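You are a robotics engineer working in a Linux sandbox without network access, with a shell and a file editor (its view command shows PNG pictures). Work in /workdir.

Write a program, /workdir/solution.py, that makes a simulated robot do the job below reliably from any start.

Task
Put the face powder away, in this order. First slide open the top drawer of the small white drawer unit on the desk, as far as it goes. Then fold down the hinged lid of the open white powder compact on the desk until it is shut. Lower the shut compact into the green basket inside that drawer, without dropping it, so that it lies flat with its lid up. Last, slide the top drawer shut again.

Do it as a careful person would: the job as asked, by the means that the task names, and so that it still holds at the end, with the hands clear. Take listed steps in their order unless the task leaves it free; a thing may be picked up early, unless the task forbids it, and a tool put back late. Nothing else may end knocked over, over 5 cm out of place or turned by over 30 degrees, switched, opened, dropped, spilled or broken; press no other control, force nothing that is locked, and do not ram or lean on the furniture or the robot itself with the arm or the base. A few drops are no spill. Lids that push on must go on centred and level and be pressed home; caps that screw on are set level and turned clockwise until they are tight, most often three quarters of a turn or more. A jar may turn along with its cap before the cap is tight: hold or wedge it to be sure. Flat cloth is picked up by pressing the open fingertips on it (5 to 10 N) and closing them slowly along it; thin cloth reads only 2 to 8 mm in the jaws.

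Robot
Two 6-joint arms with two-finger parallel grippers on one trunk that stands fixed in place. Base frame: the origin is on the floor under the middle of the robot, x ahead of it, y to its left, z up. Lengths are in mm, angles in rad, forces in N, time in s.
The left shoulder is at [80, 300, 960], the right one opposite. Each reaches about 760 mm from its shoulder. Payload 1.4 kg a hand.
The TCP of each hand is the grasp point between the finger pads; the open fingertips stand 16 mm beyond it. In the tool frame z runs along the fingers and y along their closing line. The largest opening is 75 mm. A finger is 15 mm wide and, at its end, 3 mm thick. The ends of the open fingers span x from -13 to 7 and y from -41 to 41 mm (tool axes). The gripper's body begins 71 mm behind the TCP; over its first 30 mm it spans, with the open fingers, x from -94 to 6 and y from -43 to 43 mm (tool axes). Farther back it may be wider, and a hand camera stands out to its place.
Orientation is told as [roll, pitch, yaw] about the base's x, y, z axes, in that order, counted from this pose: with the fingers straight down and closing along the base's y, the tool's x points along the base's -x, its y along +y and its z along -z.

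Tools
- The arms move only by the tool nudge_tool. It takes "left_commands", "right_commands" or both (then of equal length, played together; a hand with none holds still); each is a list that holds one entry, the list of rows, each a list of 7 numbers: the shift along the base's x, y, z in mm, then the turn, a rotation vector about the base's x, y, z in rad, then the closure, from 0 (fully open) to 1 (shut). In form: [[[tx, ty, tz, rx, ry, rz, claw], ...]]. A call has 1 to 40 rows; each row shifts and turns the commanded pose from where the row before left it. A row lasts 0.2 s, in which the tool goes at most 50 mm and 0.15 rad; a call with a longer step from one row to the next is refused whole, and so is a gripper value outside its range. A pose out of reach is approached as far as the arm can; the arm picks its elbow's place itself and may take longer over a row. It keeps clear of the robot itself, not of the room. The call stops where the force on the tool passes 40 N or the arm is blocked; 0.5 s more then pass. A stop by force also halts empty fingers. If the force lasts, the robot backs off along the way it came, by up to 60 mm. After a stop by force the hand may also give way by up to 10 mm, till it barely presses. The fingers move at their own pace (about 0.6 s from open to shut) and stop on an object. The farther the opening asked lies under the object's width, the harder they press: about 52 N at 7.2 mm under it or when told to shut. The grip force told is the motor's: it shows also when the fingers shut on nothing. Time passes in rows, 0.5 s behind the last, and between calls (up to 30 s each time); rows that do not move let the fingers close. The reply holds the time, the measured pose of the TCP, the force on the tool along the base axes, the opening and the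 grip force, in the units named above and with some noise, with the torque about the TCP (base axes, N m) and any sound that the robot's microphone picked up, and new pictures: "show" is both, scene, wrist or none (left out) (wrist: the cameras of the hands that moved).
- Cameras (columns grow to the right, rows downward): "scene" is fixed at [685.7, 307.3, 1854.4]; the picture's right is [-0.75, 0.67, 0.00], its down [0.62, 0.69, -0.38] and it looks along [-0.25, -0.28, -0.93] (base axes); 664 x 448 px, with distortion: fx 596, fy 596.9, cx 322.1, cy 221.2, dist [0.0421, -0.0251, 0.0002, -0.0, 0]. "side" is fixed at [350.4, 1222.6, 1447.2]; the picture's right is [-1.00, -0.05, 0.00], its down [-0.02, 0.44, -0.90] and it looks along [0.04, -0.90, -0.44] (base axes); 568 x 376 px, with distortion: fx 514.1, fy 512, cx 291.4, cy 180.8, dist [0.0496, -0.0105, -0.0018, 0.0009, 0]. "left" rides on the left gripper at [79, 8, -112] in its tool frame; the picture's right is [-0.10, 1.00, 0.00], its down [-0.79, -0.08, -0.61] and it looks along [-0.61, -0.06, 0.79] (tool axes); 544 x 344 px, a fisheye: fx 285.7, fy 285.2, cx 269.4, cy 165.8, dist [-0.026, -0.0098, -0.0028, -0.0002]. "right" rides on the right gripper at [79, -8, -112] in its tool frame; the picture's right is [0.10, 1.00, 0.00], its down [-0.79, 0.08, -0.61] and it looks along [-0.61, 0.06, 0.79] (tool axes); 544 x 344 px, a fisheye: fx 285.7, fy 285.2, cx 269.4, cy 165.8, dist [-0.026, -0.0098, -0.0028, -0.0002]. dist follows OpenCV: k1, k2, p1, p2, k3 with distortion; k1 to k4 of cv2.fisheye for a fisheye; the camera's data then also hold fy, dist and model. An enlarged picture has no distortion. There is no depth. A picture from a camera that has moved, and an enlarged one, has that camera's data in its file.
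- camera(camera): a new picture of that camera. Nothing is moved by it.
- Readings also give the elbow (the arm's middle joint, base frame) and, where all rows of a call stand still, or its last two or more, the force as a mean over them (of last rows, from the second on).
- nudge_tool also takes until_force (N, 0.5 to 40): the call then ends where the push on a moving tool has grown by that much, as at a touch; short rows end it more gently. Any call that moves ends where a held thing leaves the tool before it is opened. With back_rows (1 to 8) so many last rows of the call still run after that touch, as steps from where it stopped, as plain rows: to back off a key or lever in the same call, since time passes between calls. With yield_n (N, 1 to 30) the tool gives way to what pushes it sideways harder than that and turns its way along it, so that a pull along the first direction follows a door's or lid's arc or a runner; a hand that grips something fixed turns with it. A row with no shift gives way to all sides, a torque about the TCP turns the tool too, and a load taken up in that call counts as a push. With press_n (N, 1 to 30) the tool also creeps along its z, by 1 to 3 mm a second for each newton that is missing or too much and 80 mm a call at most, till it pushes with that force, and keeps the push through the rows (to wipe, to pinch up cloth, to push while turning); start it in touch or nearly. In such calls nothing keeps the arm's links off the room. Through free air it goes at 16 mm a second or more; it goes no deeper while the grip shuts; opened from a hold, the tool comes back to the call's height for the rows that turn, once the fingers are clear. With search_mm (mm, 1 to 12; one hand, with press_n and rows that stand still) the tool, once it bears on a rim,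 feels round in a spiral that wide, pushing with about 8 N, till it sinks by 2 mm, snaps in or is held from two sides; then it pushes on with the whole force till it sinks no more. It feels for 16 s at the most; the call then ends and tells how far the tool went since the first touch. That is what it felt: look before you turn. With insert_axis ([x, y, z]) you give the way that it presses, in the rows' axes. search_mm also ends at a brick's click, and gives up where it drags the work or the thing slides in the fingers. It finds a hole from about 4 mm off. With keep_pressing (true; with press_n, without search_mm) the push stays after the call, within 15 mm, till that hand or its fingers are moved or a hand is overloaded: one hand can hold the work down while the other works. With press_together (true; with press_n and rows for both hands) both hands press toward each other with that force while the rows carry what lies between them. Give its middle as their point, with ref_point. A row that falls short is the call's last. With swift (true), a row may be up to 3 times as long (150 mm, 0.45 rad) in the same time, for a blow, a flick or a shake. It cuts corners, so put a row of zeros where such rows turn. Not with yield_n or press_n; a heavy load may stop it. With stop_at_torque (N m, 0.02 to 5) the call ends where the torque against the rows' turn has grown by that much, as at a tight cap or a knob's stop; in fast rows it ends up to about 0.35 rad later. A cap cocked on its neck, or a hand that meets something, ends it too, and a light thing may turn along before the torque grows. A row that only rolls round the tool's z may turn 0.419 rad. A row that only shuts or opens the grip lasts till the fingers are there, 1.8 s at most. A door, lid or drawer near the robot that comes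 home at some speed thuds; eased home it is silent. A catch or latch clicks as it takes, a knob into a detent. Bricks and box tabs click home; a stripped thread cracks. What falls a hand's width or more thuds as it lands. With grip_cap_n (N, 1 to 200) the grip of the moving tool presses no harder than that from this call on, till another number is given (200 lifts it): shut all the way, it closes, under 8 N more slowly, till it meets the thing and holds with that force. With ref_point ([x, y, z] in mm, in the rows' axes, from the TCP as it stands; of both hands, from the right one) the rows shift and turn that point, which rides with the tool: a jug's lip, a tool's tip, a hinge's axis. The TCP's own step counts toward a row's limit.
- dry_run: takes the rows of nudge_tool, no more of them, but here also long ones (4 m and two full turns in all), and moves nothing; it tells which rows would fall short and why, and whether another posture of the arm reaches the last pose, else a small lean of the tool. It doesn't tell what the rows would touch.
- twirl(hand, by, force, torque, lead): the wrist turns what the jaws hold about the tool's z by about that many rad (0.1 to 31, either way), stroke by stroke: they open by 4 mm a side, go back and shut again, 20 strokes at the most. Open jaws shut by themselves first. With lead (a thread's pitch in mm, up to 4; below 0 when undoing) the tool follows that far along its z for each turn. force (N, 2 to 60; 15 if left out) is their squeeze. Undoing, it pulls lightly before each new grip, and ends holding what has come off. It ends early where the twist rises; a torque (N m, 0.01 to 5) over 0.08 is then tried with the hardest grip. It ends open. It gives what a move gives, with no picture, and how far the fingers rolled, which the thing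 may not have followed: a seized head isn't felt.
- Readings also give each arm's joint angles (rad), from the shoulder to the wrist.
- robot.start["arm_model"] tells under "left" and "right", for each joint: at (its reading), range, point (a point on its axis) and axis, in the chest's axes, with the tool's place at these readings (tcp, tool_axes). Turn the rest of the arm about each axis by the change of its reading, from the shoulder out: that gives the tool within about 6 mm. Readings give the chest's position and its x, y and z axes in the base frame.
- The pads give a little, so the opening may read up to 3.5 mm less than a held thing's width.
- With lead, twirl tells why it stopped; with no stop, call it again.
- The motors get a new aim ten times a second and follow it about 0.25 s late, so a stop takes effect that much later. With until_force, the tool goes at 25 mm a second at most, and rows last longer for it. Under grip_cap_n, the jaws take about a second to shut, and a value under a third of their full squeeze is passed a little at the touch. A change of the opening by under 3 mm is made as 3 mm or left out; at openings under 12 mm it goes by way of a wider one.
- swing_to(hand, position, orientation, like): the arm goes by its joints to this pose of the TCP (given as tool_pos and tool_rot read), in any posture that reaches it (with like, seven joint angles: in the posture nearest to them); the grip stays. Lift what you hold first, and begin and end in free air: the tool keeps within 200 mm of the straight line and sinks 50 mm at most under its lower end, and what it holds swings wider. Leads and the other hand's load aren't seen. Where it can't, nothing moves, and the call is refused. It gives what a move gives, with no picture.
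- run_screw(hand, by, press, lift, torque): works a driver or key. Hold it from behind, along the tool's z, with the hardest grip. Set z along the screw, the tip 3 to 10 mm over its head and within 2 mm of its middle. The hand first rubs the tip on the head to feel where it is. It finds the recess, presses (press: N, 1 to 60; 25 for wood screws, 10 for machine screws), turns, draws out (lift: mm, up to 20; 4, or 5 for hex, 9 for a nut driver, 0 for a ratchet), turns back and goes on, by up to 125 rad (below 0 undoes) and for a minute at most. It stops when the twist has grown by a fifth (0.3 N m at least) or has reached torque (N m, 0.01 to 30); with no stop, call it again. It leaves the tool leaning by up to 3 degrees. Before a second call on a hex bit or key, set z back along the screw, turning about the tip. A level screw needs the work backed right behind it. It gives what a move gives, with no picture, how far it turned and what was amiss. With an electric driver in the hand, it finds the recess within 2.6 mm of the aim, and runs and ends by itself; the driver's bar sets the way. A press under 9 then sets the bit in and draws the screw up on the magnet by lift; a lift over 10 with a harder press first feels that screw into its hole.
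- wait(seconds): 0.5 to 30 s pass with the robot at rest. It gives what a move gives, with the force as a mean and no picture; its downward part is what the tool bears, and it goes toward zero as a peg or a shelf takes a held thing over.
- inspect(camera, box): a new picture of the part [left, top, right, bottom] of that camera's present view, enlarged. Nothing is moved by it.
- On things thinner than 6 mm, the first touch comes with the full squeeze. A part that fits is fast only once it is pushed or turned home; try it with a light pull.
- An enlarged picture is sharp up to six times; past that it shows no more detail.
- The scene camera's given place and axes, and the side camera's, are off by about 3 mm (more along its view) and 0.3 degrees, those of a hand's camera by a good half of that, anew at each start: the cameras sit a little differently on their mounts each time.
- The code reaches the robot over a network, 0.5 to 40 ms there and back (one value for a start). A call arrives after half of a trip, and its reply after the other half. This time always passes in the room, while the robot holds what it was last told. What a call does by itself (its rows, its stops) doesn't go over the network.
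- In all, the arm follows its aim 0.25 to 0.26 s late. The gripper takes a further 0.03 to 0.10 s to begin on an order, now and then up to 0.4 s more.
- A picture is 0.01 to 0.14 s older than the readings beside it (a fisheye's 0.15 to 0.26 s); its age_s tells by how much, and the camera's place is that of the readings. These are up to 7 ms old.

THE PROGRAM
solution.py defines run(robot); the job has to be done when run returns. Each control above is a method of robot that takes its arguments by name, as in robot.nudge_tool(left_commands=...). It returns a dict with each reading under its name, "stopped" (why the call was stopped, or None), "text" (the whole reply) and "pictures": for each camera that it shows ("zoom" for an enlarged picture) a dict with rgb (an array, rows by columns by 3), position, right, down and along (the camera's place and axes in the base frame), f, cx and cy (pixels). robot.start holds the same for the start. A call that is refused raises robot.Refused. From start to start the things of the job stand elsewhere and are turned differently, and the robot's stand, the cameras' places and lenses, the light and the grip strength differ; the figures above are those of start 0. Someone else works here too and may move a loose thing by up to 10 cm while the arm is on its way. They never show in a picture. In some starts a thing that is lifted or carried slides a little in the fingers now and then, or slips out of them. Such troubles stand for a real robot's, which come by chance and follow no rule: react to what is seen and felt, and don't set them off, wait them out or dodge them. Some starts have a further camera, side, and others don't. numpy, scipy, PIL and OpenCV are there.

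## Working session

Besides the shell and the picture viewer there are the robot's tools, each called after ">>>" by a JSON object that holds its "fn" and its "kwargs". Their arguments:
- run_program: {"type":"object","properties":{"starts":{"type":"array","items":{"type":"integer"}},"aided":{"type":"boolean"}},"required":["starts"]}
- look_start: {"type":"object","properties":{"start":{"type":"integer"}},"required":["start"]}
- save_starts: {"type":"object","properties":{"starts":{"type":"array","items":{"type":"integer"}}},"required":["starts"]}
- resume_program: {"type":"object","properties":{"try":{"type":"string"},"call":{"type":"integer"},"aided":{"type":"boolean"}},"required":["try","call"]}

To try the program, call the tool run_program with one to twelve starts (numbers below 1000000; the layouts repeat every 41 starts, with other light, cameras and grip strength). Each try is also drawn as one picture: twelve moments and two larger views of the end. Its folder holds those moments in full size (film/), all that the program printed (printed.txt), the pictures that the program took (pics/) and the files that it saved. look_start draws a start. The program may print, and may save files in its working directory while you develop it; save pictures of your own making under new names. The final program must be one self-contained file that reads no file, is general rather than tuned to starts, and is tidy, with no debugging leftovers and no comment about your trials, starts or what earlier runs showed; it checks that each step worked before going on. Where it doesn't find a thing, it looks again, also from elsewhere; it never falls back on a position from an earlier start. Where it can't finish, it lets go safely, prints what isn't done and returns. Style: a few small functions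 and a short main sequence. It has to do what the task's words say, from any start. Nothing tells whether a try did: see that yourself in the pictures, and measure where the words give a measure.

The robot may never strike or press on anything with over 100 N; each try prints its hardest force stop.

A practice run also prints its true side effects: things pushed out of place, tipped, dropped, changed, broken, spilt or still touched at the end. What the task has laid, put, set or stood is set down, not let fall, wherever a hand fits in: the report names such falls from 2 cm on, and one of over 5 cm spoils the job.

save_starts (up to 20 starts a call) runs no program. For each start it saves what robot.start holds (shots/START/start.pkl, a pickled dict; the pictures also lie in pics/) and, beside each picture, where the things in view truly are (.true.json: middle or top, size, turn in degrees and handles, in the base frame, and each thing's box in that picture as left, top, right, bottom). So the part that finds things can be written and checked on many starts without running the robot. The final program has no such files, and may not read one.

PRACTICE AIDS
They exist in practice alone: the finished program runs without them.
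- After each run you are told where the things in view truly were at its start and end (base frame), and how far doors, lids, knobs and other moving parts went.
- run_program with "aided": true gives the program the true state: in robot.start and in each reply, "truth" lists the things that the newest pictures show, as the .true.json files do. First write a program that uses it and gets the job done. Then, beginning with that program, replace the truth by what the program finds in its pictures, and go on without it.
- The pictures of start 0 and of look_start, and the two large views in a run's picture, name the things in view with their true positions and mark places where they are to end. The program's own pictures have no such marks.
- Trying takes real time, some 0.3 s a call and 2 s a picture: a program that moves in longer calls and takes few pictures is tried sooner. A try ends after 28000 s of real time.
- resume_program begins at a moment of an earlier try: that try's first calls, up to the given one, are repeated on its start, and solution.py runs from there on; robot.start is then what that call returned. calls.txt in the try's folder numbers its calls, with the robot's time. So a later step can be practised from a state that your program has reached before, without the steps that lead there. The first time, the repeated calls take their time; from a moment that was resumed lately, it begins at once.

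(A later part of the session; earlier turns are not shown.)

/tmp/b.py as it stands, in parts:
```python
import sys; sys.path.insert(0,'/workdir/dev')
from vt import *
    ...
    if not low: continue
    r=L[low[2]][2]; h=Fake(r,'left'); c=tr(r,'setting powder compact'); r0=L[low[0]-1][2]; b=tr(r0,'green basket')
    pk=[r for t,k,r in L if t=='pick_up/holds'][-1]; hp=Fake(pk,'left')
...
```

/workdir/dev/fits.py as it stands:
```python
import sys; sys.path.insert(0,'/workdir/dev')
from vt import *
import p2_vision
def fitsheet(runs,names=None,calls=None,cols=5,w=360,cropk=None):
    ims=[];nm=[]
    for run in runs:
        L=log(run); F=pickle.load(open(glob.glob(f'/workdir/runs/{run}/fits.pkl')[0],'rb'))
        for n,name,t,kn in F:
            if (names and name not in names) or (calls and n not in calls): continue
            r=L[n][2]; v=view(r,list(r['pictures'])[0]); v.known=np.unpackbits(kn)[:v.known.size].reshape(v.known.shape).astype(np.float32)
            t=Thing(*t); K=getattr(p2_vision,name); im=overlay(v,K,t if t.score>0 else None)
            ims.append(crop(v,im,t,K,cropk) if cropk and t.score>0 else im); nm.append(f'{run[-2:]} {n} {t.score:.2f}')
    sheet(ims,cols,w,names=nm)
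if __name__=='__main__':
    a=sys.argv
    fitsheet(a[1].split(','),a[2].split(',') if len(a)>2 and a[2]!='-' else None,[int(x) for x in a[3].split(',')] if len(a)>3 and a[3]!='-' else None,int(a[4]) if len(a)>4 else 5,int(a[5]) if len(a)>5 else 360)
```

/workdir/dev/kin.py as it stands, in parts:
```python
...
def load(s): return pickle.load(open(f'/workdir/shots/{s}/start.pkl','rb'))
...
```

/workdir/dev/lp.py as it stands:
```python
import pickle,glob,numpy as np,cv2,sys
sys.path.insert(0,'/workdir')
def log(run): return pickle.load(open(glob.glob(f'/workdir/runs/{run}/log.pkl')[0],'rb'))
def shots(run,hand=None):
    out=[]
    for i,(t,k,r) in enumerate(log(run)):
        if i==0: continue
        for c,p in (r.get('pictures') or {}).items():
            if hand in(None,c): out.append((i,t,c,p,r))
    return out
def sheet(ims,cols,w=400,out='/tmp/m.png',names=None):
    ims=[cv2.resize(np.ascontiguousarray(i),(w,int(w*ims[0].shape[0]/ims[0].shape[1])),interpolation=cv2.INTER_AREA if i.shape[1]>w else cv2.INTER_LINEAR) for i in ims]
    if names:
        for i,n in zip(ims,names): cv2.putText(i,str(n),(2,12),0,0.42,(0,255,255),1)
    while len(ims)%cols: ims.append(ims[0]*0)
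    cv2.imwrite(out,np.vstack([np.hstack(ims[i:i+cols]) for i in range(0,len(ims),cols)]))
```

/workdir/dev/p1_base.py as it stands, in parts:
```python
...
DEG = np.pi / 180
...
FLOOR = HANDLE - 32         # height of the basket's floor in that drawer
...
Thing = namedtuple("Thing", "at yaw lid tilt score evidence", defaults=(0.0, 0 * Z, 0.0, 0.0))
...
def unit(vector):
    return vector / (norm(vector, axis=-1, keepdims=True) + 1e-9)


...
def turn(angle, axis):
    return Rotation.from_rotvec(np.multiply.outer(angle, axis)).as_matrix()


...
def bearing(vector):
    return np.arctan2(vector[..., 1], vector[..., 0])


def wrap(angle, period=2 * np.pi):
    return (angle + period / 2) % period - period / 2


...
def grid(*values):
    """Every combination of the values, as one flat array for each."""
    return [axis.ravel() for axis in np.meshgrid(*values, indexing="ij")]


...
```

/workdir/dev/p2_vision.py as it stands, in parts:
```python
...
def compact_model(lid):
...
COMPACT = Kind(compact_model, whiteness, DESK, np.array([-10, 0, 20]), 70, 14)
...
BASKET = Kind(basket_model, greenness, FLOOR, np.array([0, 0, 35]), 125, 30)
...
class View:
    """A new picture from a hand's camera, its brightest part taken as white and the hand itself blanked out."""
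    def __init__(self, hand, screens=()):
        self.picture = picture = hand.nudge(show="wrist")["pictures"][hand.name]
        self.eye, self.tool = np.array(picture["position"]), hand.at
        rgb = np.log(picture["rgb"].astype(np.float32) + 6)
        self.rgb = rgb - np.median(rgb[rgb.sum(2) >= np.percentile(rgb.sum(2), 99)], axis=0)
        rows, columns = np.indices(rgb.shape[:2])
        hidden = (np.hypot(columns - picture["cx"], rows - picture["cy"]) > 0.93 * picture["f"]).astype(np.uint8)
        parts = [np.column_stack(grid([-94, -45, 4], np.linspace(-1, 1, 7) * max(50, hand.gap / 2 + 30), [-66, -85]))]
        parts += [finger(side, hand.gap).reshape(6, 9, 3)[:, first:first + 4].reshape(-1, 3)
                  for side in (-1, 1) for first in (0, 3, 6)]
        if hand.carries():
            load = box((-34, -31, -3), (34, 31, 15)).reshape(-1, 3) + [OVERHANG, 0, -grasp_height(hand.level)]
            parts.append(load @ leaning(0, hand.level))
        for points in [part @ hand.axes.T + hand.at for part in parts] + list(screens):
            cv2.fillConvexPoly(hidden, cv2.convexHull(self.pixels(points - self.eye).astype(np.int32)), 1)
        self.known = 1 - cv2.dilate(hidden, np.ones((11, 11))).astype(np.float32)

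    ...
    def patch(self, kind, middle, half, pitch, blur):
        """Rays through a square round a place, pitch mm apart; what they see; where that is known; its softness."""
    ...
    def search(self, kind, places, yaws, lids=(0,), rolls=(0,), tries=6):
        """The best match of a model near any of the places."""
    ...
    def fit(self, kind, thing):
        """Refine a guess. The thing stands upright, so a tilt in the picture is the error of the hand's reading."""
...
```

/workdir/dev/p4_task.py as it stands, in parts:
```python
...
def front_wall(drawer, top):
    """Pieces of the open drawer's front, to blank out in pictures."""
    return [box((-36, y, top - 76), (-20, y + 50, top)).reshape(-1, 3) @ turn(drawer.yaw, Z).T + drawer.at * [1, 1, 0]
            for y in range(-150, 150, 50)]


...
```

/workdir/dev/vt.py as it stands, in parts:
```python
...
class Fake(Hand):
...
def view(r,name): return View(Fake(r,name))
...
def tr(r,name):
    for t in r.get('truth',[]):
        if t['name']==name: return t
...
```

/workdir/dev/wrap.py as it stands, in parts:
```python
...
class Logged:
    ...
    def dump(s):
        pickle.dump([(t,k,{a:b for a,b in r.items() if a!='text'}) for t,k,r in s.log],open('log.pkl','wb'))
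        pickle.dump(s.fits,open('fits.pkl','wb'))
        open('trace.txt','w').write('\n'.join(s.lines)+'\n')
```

```bash
cd /workdir; python3 dev/sm.py 018; grep -n "lies_in\|hover" -A1 runs/018_start45/trace.txt | cut -c1-170 | head -30; N=$(grep "lies_in_basket/look_at" runs/018_start45/trace.txt | awk '{printf "%s,",$1}' | sed 's/,$//'); echo $N; python3 dev/fits.py 018_start45 COMPACT $N 2 800
```

```text
== 018_start45 Not done: lay it in the basket, shut the drawer (the compact was not found)
  pinches 1 presses 2 picks 1 looks 19 minscore 0.29
  B[-226, 226, 0] between 6 open_drawer/find_handle and 39 find_basket/look_at | sB[559,-10,917]y28 s0.91 e1340 | fB[566,-20,920]y29 s0.93 e163 | fB[566,-21,920]y28 s0.95 e94 | fB[561,-18,920]y29 s0.97 e33 | sC[576,-20,914]y129L13 s0.85 e334 | sC[582,-20,915]y129L14 s0.85 e335
== 018_start46 
  pinches 1 presses 1 picks 1 looks 4 minscore 0.93
  sB[571,60,940]y130 s0.90 e1144 | fB[574,55,931]y129 s0.92 e703 | fB[574,55,930]y129 s0.89 e251 | fB[574,55,930]y130 s0.90 e151 | sC[580,49,924]y132L7 s0.88 e375 | !154 shut_drawer/slide !heard: thud 
== 018_start47 
  pinches 1 presses 1 picks 1 looks 8 minscore 0.8
  B[-226, 226, 0] between 6 open_drawer/find_handle and 40 find_basket/look_at | sB[618,90,920]y38 s0.90 e1060 | fB[634,84,921]y39 s0.50 e9 | fB[631,89,920]y39 s0.91 e44 | fB[0,0,0]y0 s0.00 e0 | sC[637,91,910]y147L3 s0.89 e378 | !168 shut_drawer/slide !heard: thud 
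== 018_start48 
  pinches 2 presses 1 picks 1 looks 5 minscore 0.82
  B[-274, 177, -1] between 6 open_drawer/find_handle and 39 find_basket/look_at | sB[558,-10,940]y32 s0.82 e507 | !88 fold_lid !left hand out of reach, approached as far as the arm can: row 1 (row  | fB[597,-6,922]y39 s0.68 e163 | fB[590,-12,909]y21 s0.48 e15 | fB[598,-17,916]y26 s0.77 e43 | sB[560,-17,947]y32 s0.86 e700 | fB[593,1,955]y32 s0.81 e421 | fB[590,-8,913]y23 s0.46 e12 | fB[597,-8,921]y26 s0.75 e47 | !145 lay_down/lower !left hand out of reach, approached as far as the arm can: row 1 (row  | B[-24, -9, 12] between 136 lay_down/hover and 157 lies_in_basket/look_at | sC[546,-23,926]y126L4 s0.87 e338 | !179 shut_drawer/slide !heard: thud 
== 018_start49 
  pinches 2 presses 1 picks 1 looks 11 minscore 0.91
  B[-226, 227, 0] between 6 open_drawer/find_handle and 38 find_basket/look_at | sB[535,-49,923]y112 s0.93 e1174 | fB[545,-45,933]y116 s0.88 e823 | fB[543,-44,932]y114 s0.87 e536 | fB[540,-44,926]y113 s0.92 e302 | B[-19, -2, 6] between 140 lay_down/hover and 156 lies_in_basket/look_at | sC[514,-56,909]y-40L-22 s0.83 e290 | !176 shut_drawer/slide !heard: thud 
== 018_start50 
  pinches 1 presses 1 picks 1 looks 3 minscore 0.95
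  B[-226, 227, 0] between 6 open_drawer/find_handle and 41 find_basket/look_at | sB[460,-78,928]y38 s0.89 e378 | fB[478,-79,930]y42 s0.89 e225 | fB[483,-84,933]y40 s0.91 e157 | fB[494,-98,936]y40 s0.89 e85 | sC[471,-91,920]y111L3 s0.92 e432
== 018_start51 
  pinches 1 presses 1 picks 1 looks 7 minscore 0.9
  B[-227, 226, 0] between 6 open_drawer/find_handle and 40 find_basket/look_at | sB[574,-42,908]y49 s0.86 e657 | fB[581,-37,911]y51 s0.88 e121 | fB[587,-47,910]y51 s0.89 e76 | fB[590,-46,910]y53 s0.87 e22 | sC[597,-58,900]y147L1 s0.90 e388 | !154 shut_drawer/slide !heard: thud 
== 018_start52 
  pinches 2 presses 1 picks 1 looks 7 minscore 0.87
  B[-226, 227, 0] between 6 open_drawer/find_handle and 41 find_basket/look_at | sB[503,-9,913]y44 s0.85 e467 | !71 fold_lid !left hand out of reach, approached as far as the arm can: row 1 (row  | fB[515,9,920]y43 s0.93 e42 | fB[517,4,918]y43 s0.96 e19 | fB[0,0,0]y0 s0.00 e0 | sC[521,24,914]y-39L-26 s0.85 e313 | !171 shut_drawer/slide !heard: thud 
131:112 hover/travel t180 d[142,-188,250] p[480,102,1031] F[-9,4,-4] g60  
132:113 hover/travel t181 d[45,-53,-4] p[524,50,1029] F[-10,6,-7] g60  
133:114 lay_down/hover t182 d[0,0,0] p[524,49,1029] F[-3,3,-2] g60   D320 C[531,42,1017] y128 t5 L0 B[566,-17] y-152
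134-      = fit BASKET [566,-20,920] y29 L0 tilt[ 0.6 -0.9] s0.93 e163
135:115 lay_down/hover t183 d[0,0,0] p[524,49,1029] F[-4,2,-3] g60   D320 C[531,42,1017] y128 t5 L0 B[566,-17] y-152
136-      = fit BASKET [566,-21,920] y28 L0 tilt[ 0.9 -0.6] s0.95 e94
137:116 lay_down/hover t183 d[0,0,0] p[524,49,1029] F[-4,2,-2] g60   D320 C[531,42,1017] y128 t5 L0 B[566,-17] y-152
138-      = fit BASKET [561,-18,920] y29 L0 tilt[ 2.6 -2.1] s0.97 e33
--
154:132 lies_in_basket/look_at t203 d[0,0,0] p[554,-29,1090] F[-5,4,-4] g75   D320 C[572,-9,926] y129 t0 L-0 B[567,-18] y-152
155-      = search COMPACT [576,-20,914] y129 L13 tilt[ 2.8 -0.2] s0.85 e334
--
157:134 lies_in_basket/look_at t205 d[0,0,0] p[549,-20,1120] F[-4,2,-3] g75   D320 C[572,-9,926] y129 t0 L-0 B[567,-18] y-152
158-      = search COMPACT [582,-20,915] y129 L14 tilt[3.5 1. ] s0.85 e335
132,134
```

View /tmp/m.png

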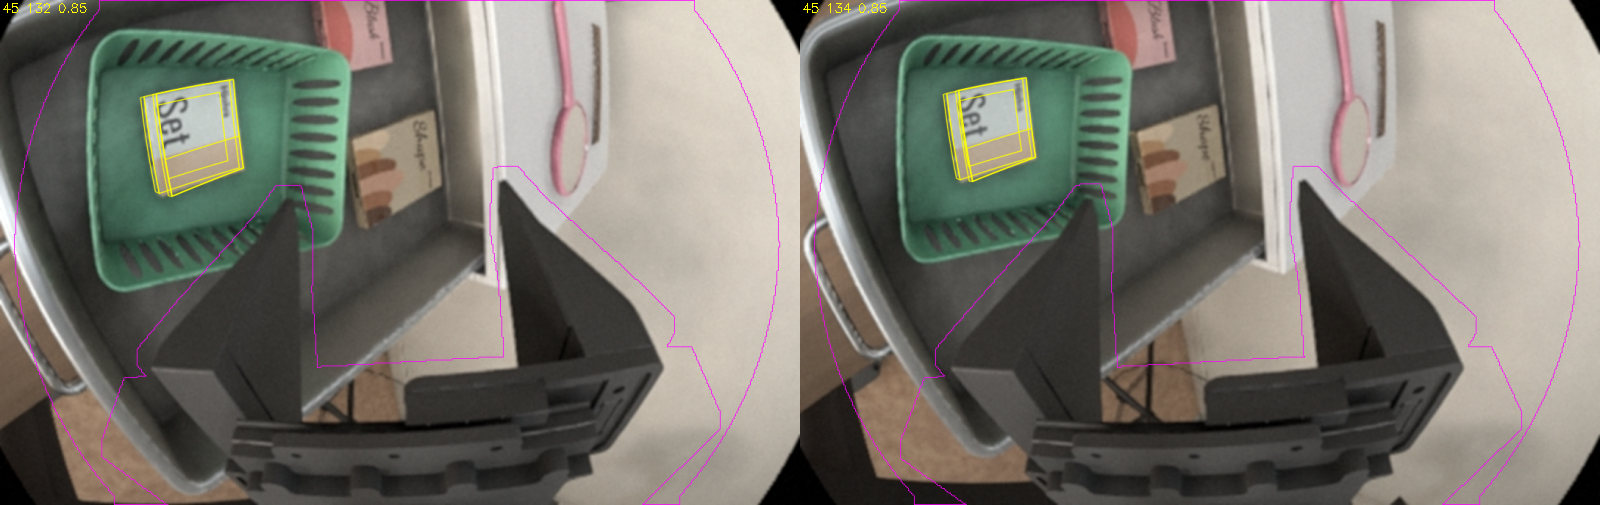

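```bash
cd /workdir; cat /tmp/b.py; cat > /tmp/lb.py <<'E'
import sys; sys.path.insert(0,'/workdir/dev')
from vt import *
import os
from multiprocessing import Pool
STOWED=COMPACT._replace(model=lambda _:compact_model(0),level=FLOOR)
def one(p):
    run=os.path.basename(p); L=log(run); o=[]
    for n,(tag,k,r) in enumerate(L):
        if tag=='lies_in_basket/look_at' and r.get('pictures'):
            v=view(r,'left'); b=tr(r,'green basket'); c=tr(r,'setting powder compact')
            x,y=grid([-35,35],[-35,35]); at=np.array(b['centre'])*[1,1,0]+FLOOR*Z
            t=v.search(STOWED,at+np.c_[x,y,0*x],np.arange(0,360,20)*DEG)
            _, green, known, _ = v.patch(BASKET, v.tool + turn(1, t.tilt) @ (t.at - v.tool), 12, 4, 1)
            ring = known & (abs(np.hypot(*np.indices(known.shape) - 12) - 11.5) < 1)
            o.append(f"{run} {n} s{t.score:.2f} e{t.evidence:.0f} {t.at-c['centre']+4*Z} dy{wrap(t.yaw-(c['yaw']-90)*DEG)/DEG:.0f} ring {np.sum(green[ring]>0.1)/ring.sum():.2f} {ring.sum()}")
    return o
with Pool(2) as P:
    for o in P.map(one,sorted(glob.glob('/workdir/runs/01[4-8]_start*'))):
        for l in o: print(l)
E
OMP_NUM_THREADS=1 python3 /tmp/lb.py
```

```text
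import sys; sys.path.insert(0,'/workdir/dev')
from vt import *
rows=[]
for d in sorted(glob.glob('/workdir/runs/01[4-6]*')):
    run=d.split('/')[-1]; L=pickle.load(open(d+'/log.pkl','rb')); F=pickle.load(open(d+'/fits.pkl','rb'))
    low=[i for i,(t,k,r) in enumerate(L) if t=='lay_down/lower']
    if not low: continue
    r=L[low[2]][2]; h=Fake(r,'left'); c=tr(r,'setting powder compact'); r0=L[low[0]-1][2]; b=tr(r0,'green basket')
    pk=[r for t,k,r in L if t=='pick_up/holds'][-1]; hp=Fake(pk,'left')
    lean=np.arccos(-hp.axes[2,2]); felt=hp.at[2]-grasp_height(lean)
    inhand=h.at+h.axes@(np.array([OVERHANG,0,4-grasp_height(lean)])@leaning(0,lean))
    off=(inhand-c['centre'])*[1,1,0]; target=np.array(b['centre'])*[1,1,0]+off+(felt+204)*Z
    o=f"{run[2:]:10} off{off[:2].round()} felt{felt-720:4.0f}"
    for n,name,t,kn in F:
        if name!='BASKET': continue
        t=Thing(*t); kind=L[n][0][-5:]+('c' if L[n][2]['left_finger_gap']<65 and 'look' in L[n][0] else '')
        rows.append((run,n,kind,t,kn,target,b['yaw']*DEG,felt,L[n][2]))
        o+=f" | {kind} {(t.at-target).round().astype(int).tolist()} {t.score:.2f}".replace(', ',',')
    print(o)
    bs=[(i,np.array(tr(L[i][2],'green basket')['centre'][:2])) for i in low if tr(L[i][2],'green basket')]
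    mv=[(i-low[0],(q-p).tolist()) for (_,p),(i,q) in zip(bs,bs[1:]) if norm(q-p)>2]
    if mv: print('      moved at',mv,'of',len(low))
pickle.dump([(a,b,c,tuple(t),*e) for a,b,c,t,*e in rows],open('/tmp/brows.pkl','wb'))
014_start11 159 s0.89 e359 [ 10.9  -9.6 -21.1] dy2 ring 1.00 140
014_start5 115 s0.91 e410 [  5.1 -19.5   3.5] dy-3 ring 0.97 140
014_start7 147 s0.88 e343 [  1.1 -24.1   7.3] dy-1 ring 1.00 129
014_start7 149 s0.90 e377 [  3.9 -20.1  11.2] dy-1 ring 1.00 121
014_start8 148 s0.83 e281 [ 26.4   2.1 -13.3] dy0 ring 1.00 140
015_start12 113 s0.90 e382 [ -0.5 -11.   -3.2] dy1 ring 0.95 140
015_start13 124 s0.91 e389 [ -3.6 -16.3  -1.6] dy-0 ring 1.00 118
015_start14 116 s0.87 e334 [  3.  -18.5  -2.9] dy2 ring 1.00 140
015_start15 119 s0.89 e367 [ 14.3  -2.6 -11.7] dy-0 ring 1.00 140
015_start16 126 s0.92 e395 [  4.8 -11.1  -6.3] dy-0 ring 1.00 117
015_start17 126 s0.90 e390 [ -5.6 -17.5   8.6] dy1 ring 0.98 140
016_start18 130 s0.92 e427 [  8.4  -1.3 -21.9] dy2 ring 1.00 140
016_start20 125 s0.84 e280 [ -2.  -27.1  13.6] dy1 ring 1.00 119
016_start20 127 s0.83 e284 [ -0.1 -22.3  13. ] dy2 ring 1.00 140
016_start21 119 s0.83 e274 [14.7 -7.1 -3.1] dy87 ring 1.00 140
016_start22 123 s0.92 e422 [ 6.5 -3.4 -7.3] dy-4 ring 1.00 130
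016_start23 148 s0.92 e428 [ 7.3 -7.1 -8.6] dy-1 ring 1.00 140
016_start24 121 s0.86 e326 [ -4.  -16.5  -2.5] dy2 ring 1.00 136
016_start25 114 s0.91 e398 [  3.5 -10.   -2. ] dy0 ring 1.00 140
016_start27 142 s0.88 e330 [  2.7 -22.1   0.5] dy-1 ring 1.00 117
016_start28 114 s0.83 e276 [ -7.6 -12.8  -3.8] dy3 ring 1.00 140
016_start29 141 s0.87 e341 [12.8 -9.  -1.6] dy1 ring 1.00 140
017_start19 125 s0.90 e383 [ -1.4 -15.9   3.6] dy-0 ring 1.00 140
017_start20 126 s0.86 e284 [ -3.2 -20.8  13.6] dy1 ring 1.00 109
017_start26 126 s0.74 e168 [-37.5  19.3   9.5] dy177 ring 0.66 137
017_start26 128 s0.78 e210 [ 30.3 -25.6   6.5] dy-5 ring 0.71 140
017_start41 120 s0.92 e424 [-1.3 -4.1  0.6] dy-1 ring 1.00 140
017_start42 133 s0.77 e248 [29.3  3.5 -0.3] dy-176 ring 1.00 140
017_start43 124 s0.90 e379 [  4.4  -7.7 -10.8] dy4 ring 1.00 140
017_start44 138 s0.90 e383 [ -1.7 -15.1   2.8] dy-2 ring 1.00 140
018_start45 132 s0.85 e306 [  4.4 -16.6  -3.7] dy1 ring 1.00 140
018_start45 134 s0.85 e299 [  9.1 -17.3  -3.2] dy1 ring 1.00 140
018_start46 132 s0.88 e360 [  4.1 -23.    5.1] dy-3 ring 1.00 140
018_start47 146 s0.89 e371 [  6.7  -8.8 -10.7] dy-1 ring 1.00 140
018_start48 157 s0.87 e336 [ -5.9 -21.9   5.6] dy-2 ring 1.00 126
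018_start49 156 s0.81 e257 [  0.8 -11.1 -19.3] dy180 ring 1.00 140
018_start50 124 s0.92 e425 [  0.7 -13.2  -1.2] dy-1 ring 1.00 140
018_start51 133 s0.90 e384 [  7.4  -5.7 -21.3] dy0 ring 1.00 140
018_start52 150 s0.83 e277 [  1.3  11.  -17.2] dy91 ring 1.00 140
```

```bash
cd /workdir; sed -i 's/01\[4-6\]\*/01[4-8]*/' /tmp/b.py; OMP_NUM_THREADS=1 python3 /tmp/b.py | cut -c1-260; python3 dev/fits.py 017_start26,017_start42,018_start49 COMPACT 126,128,133,156 2 700
```

```text
4_start11  off[5. 5.] felt  -6 | ok_at [-13,-9,-7] 0.89 | hover [-40,7,42] 0.71 | ok_atc [3,-10,-3] 0.94 | hover [14,-15,-7] 1.00
      moved at [(7, [1.0, -2.0]), (9, [0.0, 4.0]), (10, [-2.0, 2.0])] of 13
4_start5   off[  5. -12.] felt   5 | ok_at [-13,8,6] 0.96 | hover [-3,6,0] 0.93
4_start7   off[3. 1.] felt   8 | ok_at [-7,-5,7] 0.87 | hover [-3,0,1] 0.69 | ok_atc [-15,-10,2] 0.89 | hover [-6,0,1] 0.75
      moved at [(3, [-4.0, -1.0]), (4, [-8.0, -2.0]), (7, [-4.0, -2.0]), (8, [-4.0, 0.0])] of 13
4_start8   off[11.  7.] felt  -8 | ok_at [-13,-15,5] 0.94 | hover [-7,-1,-2] 0.90
      moved at [(8, [2.0, -2.0]), (9, [-2.0, 3.0]), (11, [-5.0, 3.0])] of 15
5_start12  off[-0. -5.] felt  -2 | ok_at [-3,2,5] 0.93 | hover [0,2,4] 0.97
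      moved at [(5, [3.0, 2.0])] of 10
5_start13  off[-1. -4.] felt  -1 | ok_at [-12,-10,11] 0.89 | hover [-3,0,3] 0.90
      moved at [(3, [4.0, -2.0]), (6, [-2.0, -1.0])] of 11
5_start14  off[ 1. -6.] felt  -1 | ok_at [-10,-10,8] 0.89 | hover [-2,9,0] 0.90
      moved at [(4, [2.0, -1.0])] of 12
5_start15  off[-0.  6.] felt  -5 | ok_at [-2,-10,-3] 0.88 | hover [0,0,-2] 0.97
      moved at [(6, [1.0, 2.0])] of 11
5_start16  off[ 1. -1.] felt  -4 | ok_at [-7,12,2] 0.92 | hover [-2,3,-4] 0.84
5_start17  off[-3. -8.] felt   4 | ok_at [-15,-2,10] 0.86 | hover [21,2,19] 0.81 | ok_atc [-10,11,10] 0.92 | hover [27,5,16] 0.81
6_start18  off[2. 3.] felt  -4 | ok_at [5,-11,-5] 0.93 | hover [0,1,-7] 0.95
6_start20  off[ 7. -8.] felt   8 | ok_at [-16,-2,15] 0.91 | hover [19,-11,42] 0.73 | ok_atc [-18,7,12] 0.93 | hover [4,17,47] 0.60
6_start21  off[ 4. -6.] felt  -1 | ok_at [-11,8,3] 0.93 | hover [-5,4,1] 0.95
      moved at [(6, [2.0, 3.0])] of 11
6_start22  off[3. 1.] felt  -3 | ok_at [-16,-6,9] 0.93 | hover [-5,-6,0] 0.93
      moved at [(7, [-2.0, -4.0])] of 12
6_start23  off[ 4. -4.] felt  -6 | ok_at [-2,14,3] 0.92 | hover [-5,2,0] 0.85 | ok_atc [-2,12,3] 0.92 | hover [-4,6,1] 0.85
6_start24  off[ 2. -3.] felt  -1 | ok_at [-6,-6,9] 0.89 | hover [-4,6,2] 0.95
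6_start25  off[ 0. -3.] felt  -1 | ok_at [-16,6,3] 0.87 | hover [-1,-3,4] 0.94
      moved at [(4, [2.0, -2.0])] of 10
6_start26  off[ 6. -7.] felt  -0 | ok_at [-10,16,-11] 0.88 | hover [2,-7,0] 0.87 | ok_atc [4,22,-23] 0.84 | hover [6,-6,-1] 0.91
      moved at [(7, [2.0, -1.0]), (8, [2.0, -1.0]), (10, [-7.0, 1.0])] of 12
6_start27  off[  2. -10.] felt   2 | ok_at [-5,8,4] 0.86 | hover [2,-3,1] 0.86 | ok_atc [-3,23,7] 0.88 | hover [4,0,2] 0.90
6_start28  off[-0. -4.] felt   0 | ok_at [-8,0,3] 0.89 | hover [0,3,3] 0.95
6_start29  off[2. 0.] felt  -0 | ok_at [-11,-7,4] 0.92 | hover [-6,2,-2] 0.92
      moved at [(3, [-4.0, 4.0]), (4, [3.0, -2.0]), (5, [-2.0, -1.0])] of 10
7_start19  off[-0. -2.] felt   2 | ok_at [-12,-12,13] 0.88 | hover [-5,-10,-1] 0.80 | hover [-3,-4,4] 0.64 | hover [-2,-2,5] 0.91
7_start20  off[11. -7.] felt  10 | ok_at [-18,-5,13] 0.89 | hover [2,-9,23] 0.58 | hover [8,-14,33] 0.61 | hover [-12,2,2] 0.80
      moved at [(13, [-1.0, -2.0])] of 10
7_start26  off[ 4. -5.] felt  -0 | ok_at [-8,15,-12] 0.88 | hover [1,16,-1] 0.51 | hover [-20,25,-3] 0.80 | hover [-555,40,-924] 0.00
7_start41  off[-1. -2.] felt  -1 | ok_at [-6,3,3] 0.92 | hover [-2,2,1] 0.97 | hover [-2,3,1] 0.97 | hover [-2,3,1] 0.96
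      moved at [(5, [-3.0, -3.0])] of 8
7_start42  off[8. 2.] felt  -2 | ok_at [-5,-7,7] 0.95 | hover [-8,0,0] 0.85 | hover [-8,0,0] 0.85 | hover [-8,0,0] 0.85
      moved at [(3, [-4.0, 6.0]), (6, [-12.0, 7.0])] of 9
7_start43  off[-2.  2.] felt  -6 | ok_at [2,-11,13] 0.92 | hover [4,3,1] 0.74 | hover [4,5,1] 0.90 | hover [2,3,1] 0.92
      moved at [(4, [3.0, -1.0]), (5, [-1.0, -5.0])] of 8
7_start44  off[-2. -3.] felt   0 | ok_at [-10,6,3] 0.84 | hover [4,-3,6] 0.54 | hover [0,0,3] 0.85 | hover [-1,6,2] 0.96
8_start45  off[ 3. -8.] felt  -3 | ok_at [-9,14,-4] 0.91 | hover [-3,4,-1] 0.93 | hover [-3,4,-1] 0.95 | hover [-8,7,0] 0.97
8_start46  off[  7. -13.] felt   6 | ok_at [-9,7,9] 0.90 | hover [-5,1,1] 0.92 | hover [-6,2,0] 0.89 | hover [-6,2,0] 0.90
8_start47  off[-1.  1.] felt  -5 | ok_at [-16,0,1] 0.90 | hover [0,-6,2] 0.50 | hover [-3,-1,1] 0.91 | hover [-634,-90,-919] 0.00
      moved at [(6, [-3.0, -2.0])] of 10
8_start48  off[ 2. -8.] felt   5 | ok_at [-25,-11,11] 0.82 | hover [14,-7,-8] 0.68 | hover [6,-13,-21] 0.48 | hover [14,-18,-14] 0.77 | ok_atc [-24,-18,17] 0.86 | hover [9,0,25] 0.81 | hover [6,-9,-17] 0.46 | hover [14,-9,-8] 0.75
      moved at [(3, [-7.0, -2.0]), (4, [-11.0, -4.0]), (5, [-3.0, -1.0]), (8, [-3.0, -1.0])] of 12
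8_start49  off[6. 3.] felt  -7 | ok_at [-9,-6,6] 0.93 | hover [1,-1,16] 0.88 | hover [-1,-1,14] 0.87 | hover [-4,0,8] 0.92
      moved at [(3, [-14.0, -1.0]), (5, [-5.0, -1.0])] of 8
8_start50  off[-1. -5.] felt   3 | ok_at [-22,5,1] 0.89 | hover [-4,3,3] 0.89 | hover [1,-1,6] 0.91 | hover [12,-15,9] 0.89
8_start51  off[7. 8.] felt -12 | ok_at [-12,-10,-4] 0.86 | hover [-5,-5,-1] 0.88 | hover [1,-14,-2] 0.89 | hover [4,-14,-2] 0.87
      moved at [(8, [-3.0, -2.0])] of 11
8_start52  off[2. 5.] felt  -5 | ok_at [-25,2,-6] 0.85 | hover [-14,20,1] 0.93 | hover [-12,15,-1] 0.96 | hover [-529,11,-919] 0.00
      moved at [(5, [1.0, 2.0])] of 8
```

View /tmp/m.png

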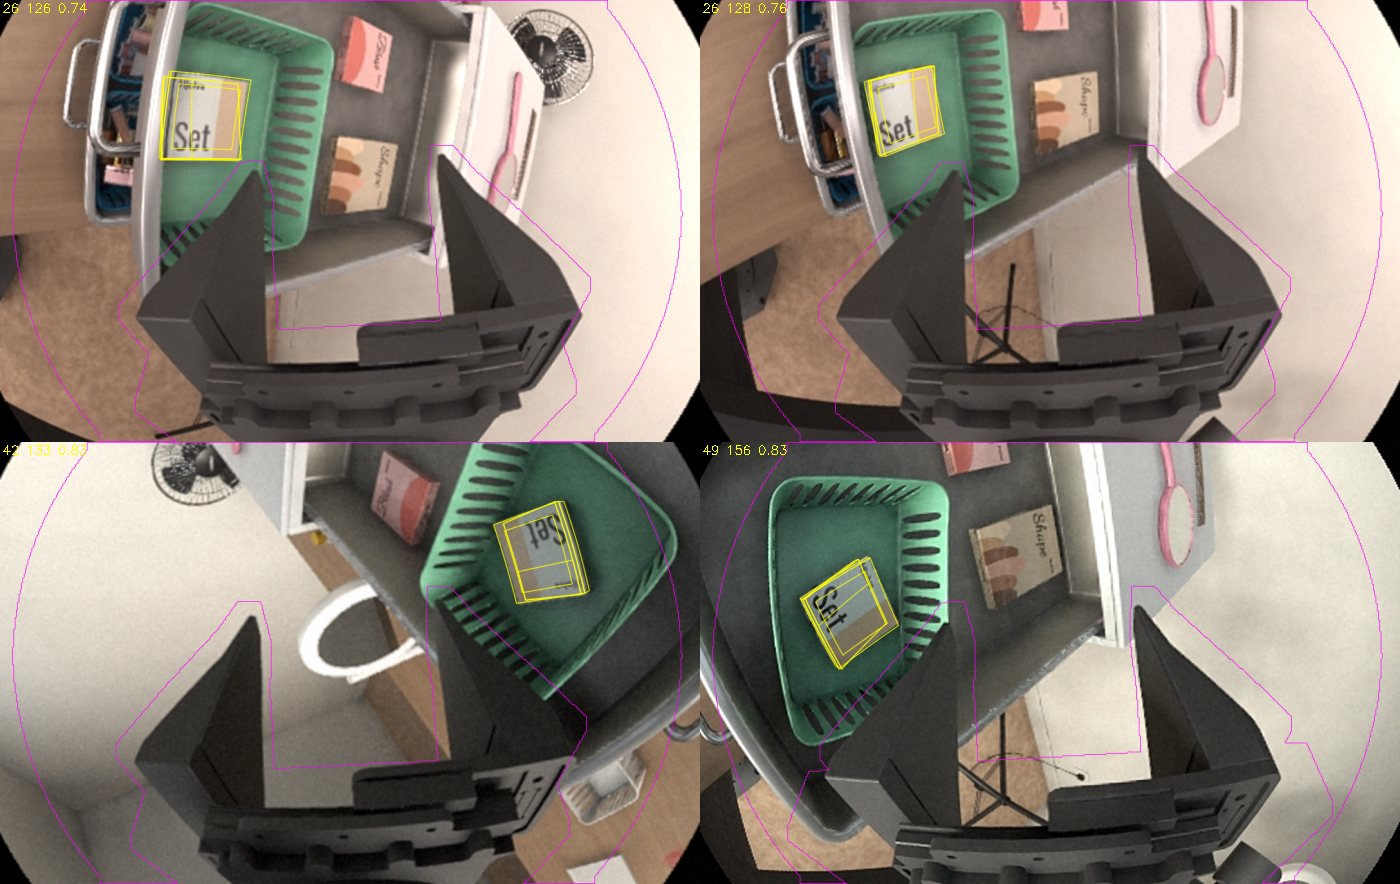

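```bash
cd /workdir; grep -A22 "lay_down/hover" runs/018_start49/trace.txt | cut -c1-150 | head -28;  grep -A16 "136 lay_down/hover" runs/018_start48/trace.txt | cut -c1-150; grep "hover" runs/018_start48/trace.txt | grep B.5 | cut -c1-30;  python3 dev/fits.py 018_start48 BASKET - 3 560
```

```text
138 lay_down/hover t228 d[0,0,0] p[482,1,1027] F[-4,3,-2] g59   D320 C[488,-13,1020] y133 t3 L0 B[538,-47] y-69
      = fit BASKET [545,-45,933] y116 L-0 tilt[0.7 8.3] s0.88 e823
139 lay_down/hover t229 d[0,0,0] p[482,1,1027] F[-5,2,-2] g59   D320 C[488,-13,1020] y133 t3 L0 B[538,-47] y-69
      = fit BASKET [543,-44,932] y114 L0 tilt[0.8 7.6] s0.87 e536
140 lay_down/hover t230 d[0,0,0] p[482,1,1027] F[-4,2,-2] g59   D320 C[488,-13,1020] y133 t3 L0 B[538,-47] y-69
      = fit BASKET [540,-44,926] y113 L0 tilt[0.7 4.9] s0.92 e302
141 lay_down/lower t232 d[26,-40,-27] p[508,-38,999] F[5,-3,2] g59  
142 lay_down/lower t234 d[-1,-1,-24] p[508,-40,976] F[-2,3,0] g59  
143 lay_down/lower t235 d[0,1,-23] p[508,-39,955] F[0,0,1] g59  
144 lay_down/lower t236 d[-1,1,-20] p[510,-42,935] F[6,-4,3] g59  
145 lay_down/lower t237 d[0,0,-7] p[511,-42,934] F[6,-4,4] g59  
146 lay_down/lower t238 d[0,0,0] p[511,-42,934] F[1,-1,2] g68  
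147 lower/retrace t239 d[0,0,0] p[511,-42,934] F[1,-1,2] g68  
148 lower/retrace t240 d[0,0,7] p[509,-41,935] F[-6,5,-3] g68  
149 lower/retrace t240 d[1,-1,20] p[509,-41,955] F[-10,8,-4] g68  
150 lower/retrace t241 d[0,-1,23] p[509,-40,964] F[5,-2,0] g68  
151 lower/retrace t243 d[1,1,24] p[510,-40,991] F[-5,4,-4] g68  
152 lay_down/lower t243 d[-2,2,9] p[507,-39,1000] F[-2,3,-3] g68  
153 lay_down/lower t245 d[-34,30,23] p[474,-11,1023] F[3,-2,1] g68  
154 look_at/travel t246 d[11,6,56] p[486,-3,1079] F[8,-5,5] g75  
155 look_at/travel t250 d[48,-52,-1] p[531,-56,1093] F[-4,2,0] g75  
156 lies_in_basket/look_at t250 d[0,0,0] p[531,-56,1093] F[-2,0,0] g75   D320 C[513,-56,926] y141 t0 L-0 B[519,-49] y-63
      = search COMPACT [514,-56,909] y-40 L-22 tilt[2.1 0.8] s0.83 e290
157 travel t256 d[-241,536,-89] p[288,479,998] F[-4,-6,-4] g75  
158 shut_drawer t257 d[-1,-1,2] p[320,-360,1033] F[2,0,1] g50  
159 shut_drawer t260 d[59,468,41] p[377,102,1075] F[-2,-8,-4] g50  
160 shut_drawer t262 d[1,5,-112] p[382,111,964] F[-1,-5,2] g50  
136 lay_down/hover t212 d[0,0,0] p[515,48,1044] F[-3,2,-2] g59   D320 C[524,42,1021] y129 t2 L0 B[582,9] y-148
      = fit BASKET [597,-8,921] y26 L0 tilt[-9.4 11. ] s0.75 e47
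137 lay_down/lower t214 d[31,-38,-32] p[548,12,1010] F[-12,7,-6] g59  
138 lay_down/lower t215 d[-2,-3,2] p[548,8,1008] F[6,-2,2] g59  
139 lay_down/lower t216 d[-2,1,-22] p[545,9,999] F[-2,2,0] g59  
140 lay_down/lower t217 d[1,0,-12] p[546,10,983] F[-12,7,-6] g59  
141 lay_down/lower t218 d[1,0,-18] p[546,8,964] F[4,-1,1] g59  
142 lay_down/lower t220 d[0,1,-17] p[551,9,954] F[6,-3,4] g59  
143 lay_down/lower t220 d[-5,0,-8] p[549,4,951] F[8,-2,6] g59  
144 lay_down/lower t222 d[0,0,-7] p[548,4,950] F[-11,6,-1] g59  
145 lay_down/lower t223 d[0,0,0] p[548,4,953] F[-7,4,-2] g68  !left hand out of reach, approached as far as the arm can: row 1 (row 1: the arm can't t
146 lower/retrace t224 d[0,0,0] p[548,4,953] F[-6,3,-2] g68  
147 lower/retrace t224 d[0,0,7] p[542,1,949] F[10,-6,8] g68  
148 lower/retrace t225 d[5,0,8] p[545,2,950] F[7,-4,4] g68  
149 lower/retrace t226 d[0,-1,17] p[544,4,950] F[-6,3,-3] g68  
150 lower/retrace t227 d[-1,0,18] p[544,6,969] F[-2,0,-1] g68  
151 lower/retrace t228 d[-1,0,12] p[544,6,983] F[8,-4,1] g68  
126 lay_down/hover t198 d[0,0,
127 lay_down/hover t199 d[0,0,
128 lay_down/hover t200 d[0,0,
134 lay_down/hover t210 d[0,0,
135 lay_down/hover t211 d[0,0,
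136 lay_down/hover t212 d[0,0,
```

View /tmp/m.png

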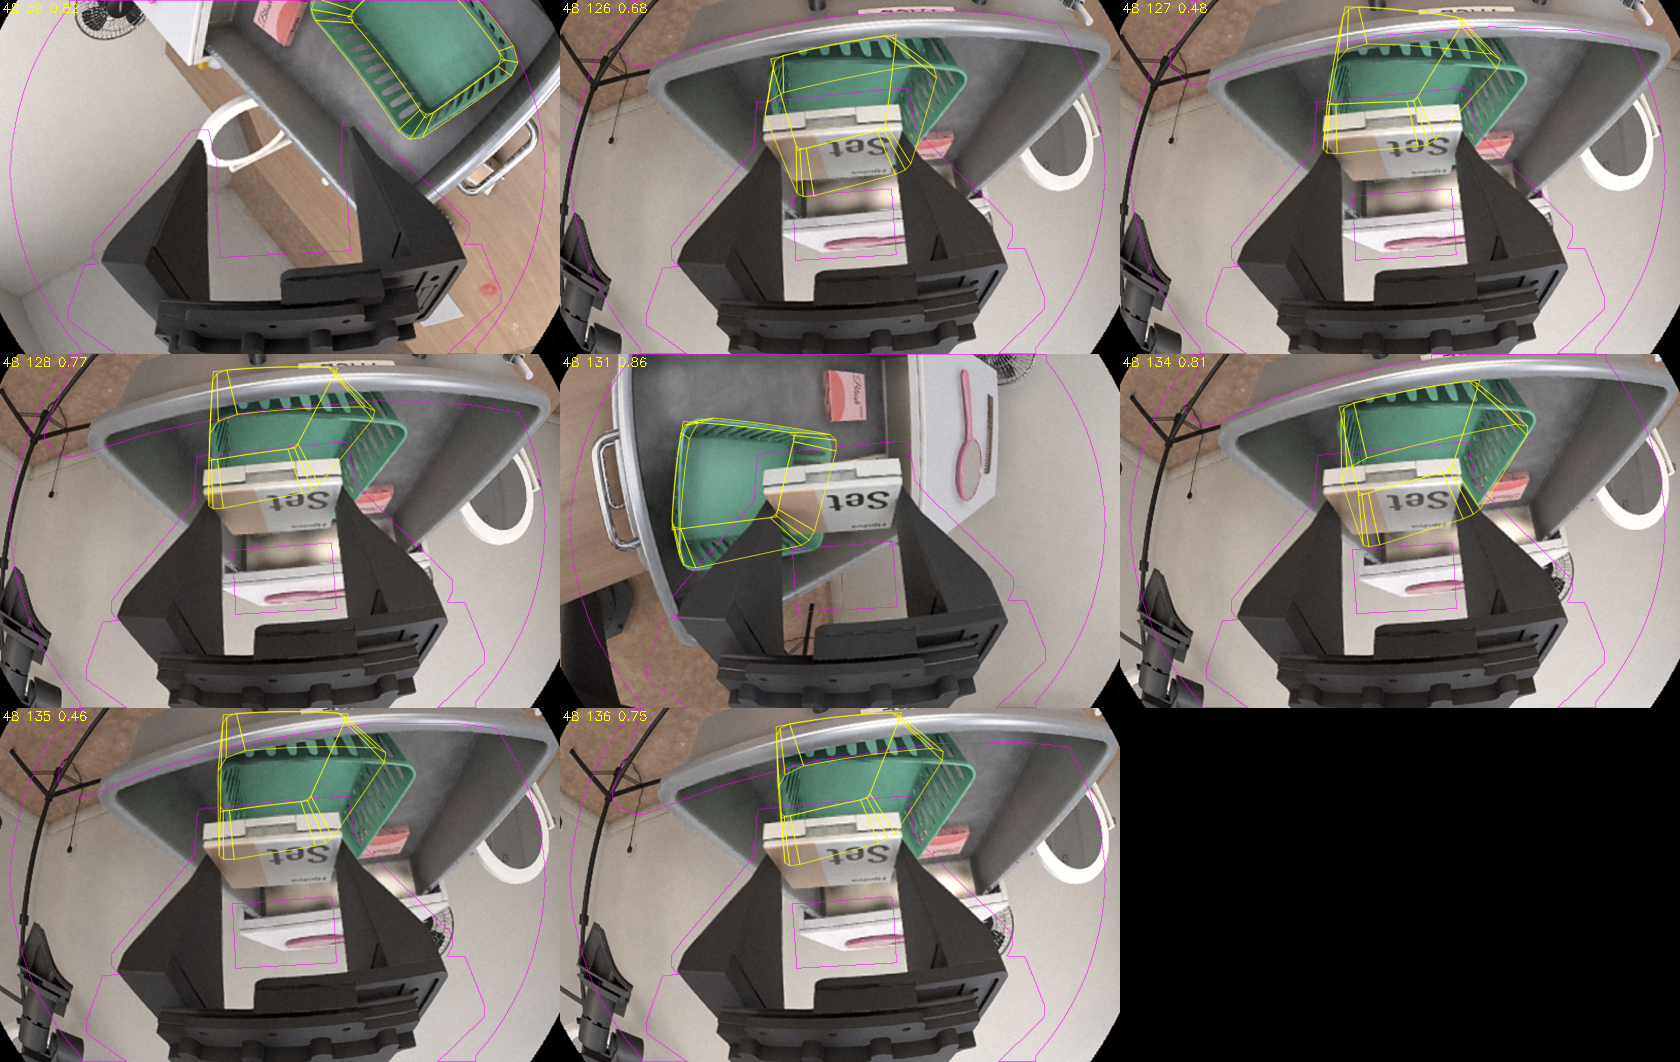

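```bash
cd /workdir; cat > /tmp/hv.py <<'E'
import sys; sys.path.insert(0,'/workdir/dev')
from vt import *
from p4_task import front_wall
from multiprocessing import Pool
rows=pickle.load(open('/tmp/brows.pkl','rb'))
jobs=[];last=None;prev=None
for run,n,kind,t,kn,target,yaw,felt,r in rows:
    t=Thing(*t)
    if kind.startswith('ok_at'): last=t
    elif prev!=(run,n-1): jobs.append((run,n,tuple(last),target,yaw,felt,r))
    prev=(run,n) if kind=='hover' else None
def one(j):
    run,n,last,target,yaw,felt,r=j; last=Thing(*last); L=log(run)
    sl=[Fake(x,'right').at for t,k,x in L if t=='open_drawer/slide']; way=unit((sl[-3]-sl[0])*[1,1,0]); drawer=Thing(sl[-2]-8*way,bearing(way))
    h=Fake(r,'left'); pk=[x for t,k,x in L if t=='pick_up/holds'][-1]; h.level=np.arccos(-Fake(pk,'left').axes[2,2])
    floor=felt+204; out=[]
    for wall in (52,64,76):
        v=View(h,front_wall(drawer,floor+wall))
        for dx,dy in zip(*grid([-16,0,16],[-16,0,16])):
            g=Thing(np.append(last.at[:2],floor)+turn(drawer.yaw,Z)@[dx,dy,0],last.yaw)
            out.append((wall,dx,dy,tuple(v.fit(BASKET._replace(level=floor),g))))
    return run,n,tuple(last),target,yaw,out
if __name__=='__main__':
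    print(len(jobs))
    with Pool(2) as p: R=p.map(one,jobs,1)
    pickle.dump(R,open('/tmp/hv.pkl','wb'))
E
time OMP_NUM_THREADS=1 python3 /tmp/hv.py
```

```text
44
real	1m5.549s
user	2m8.368s
sys	0m0.485s
```

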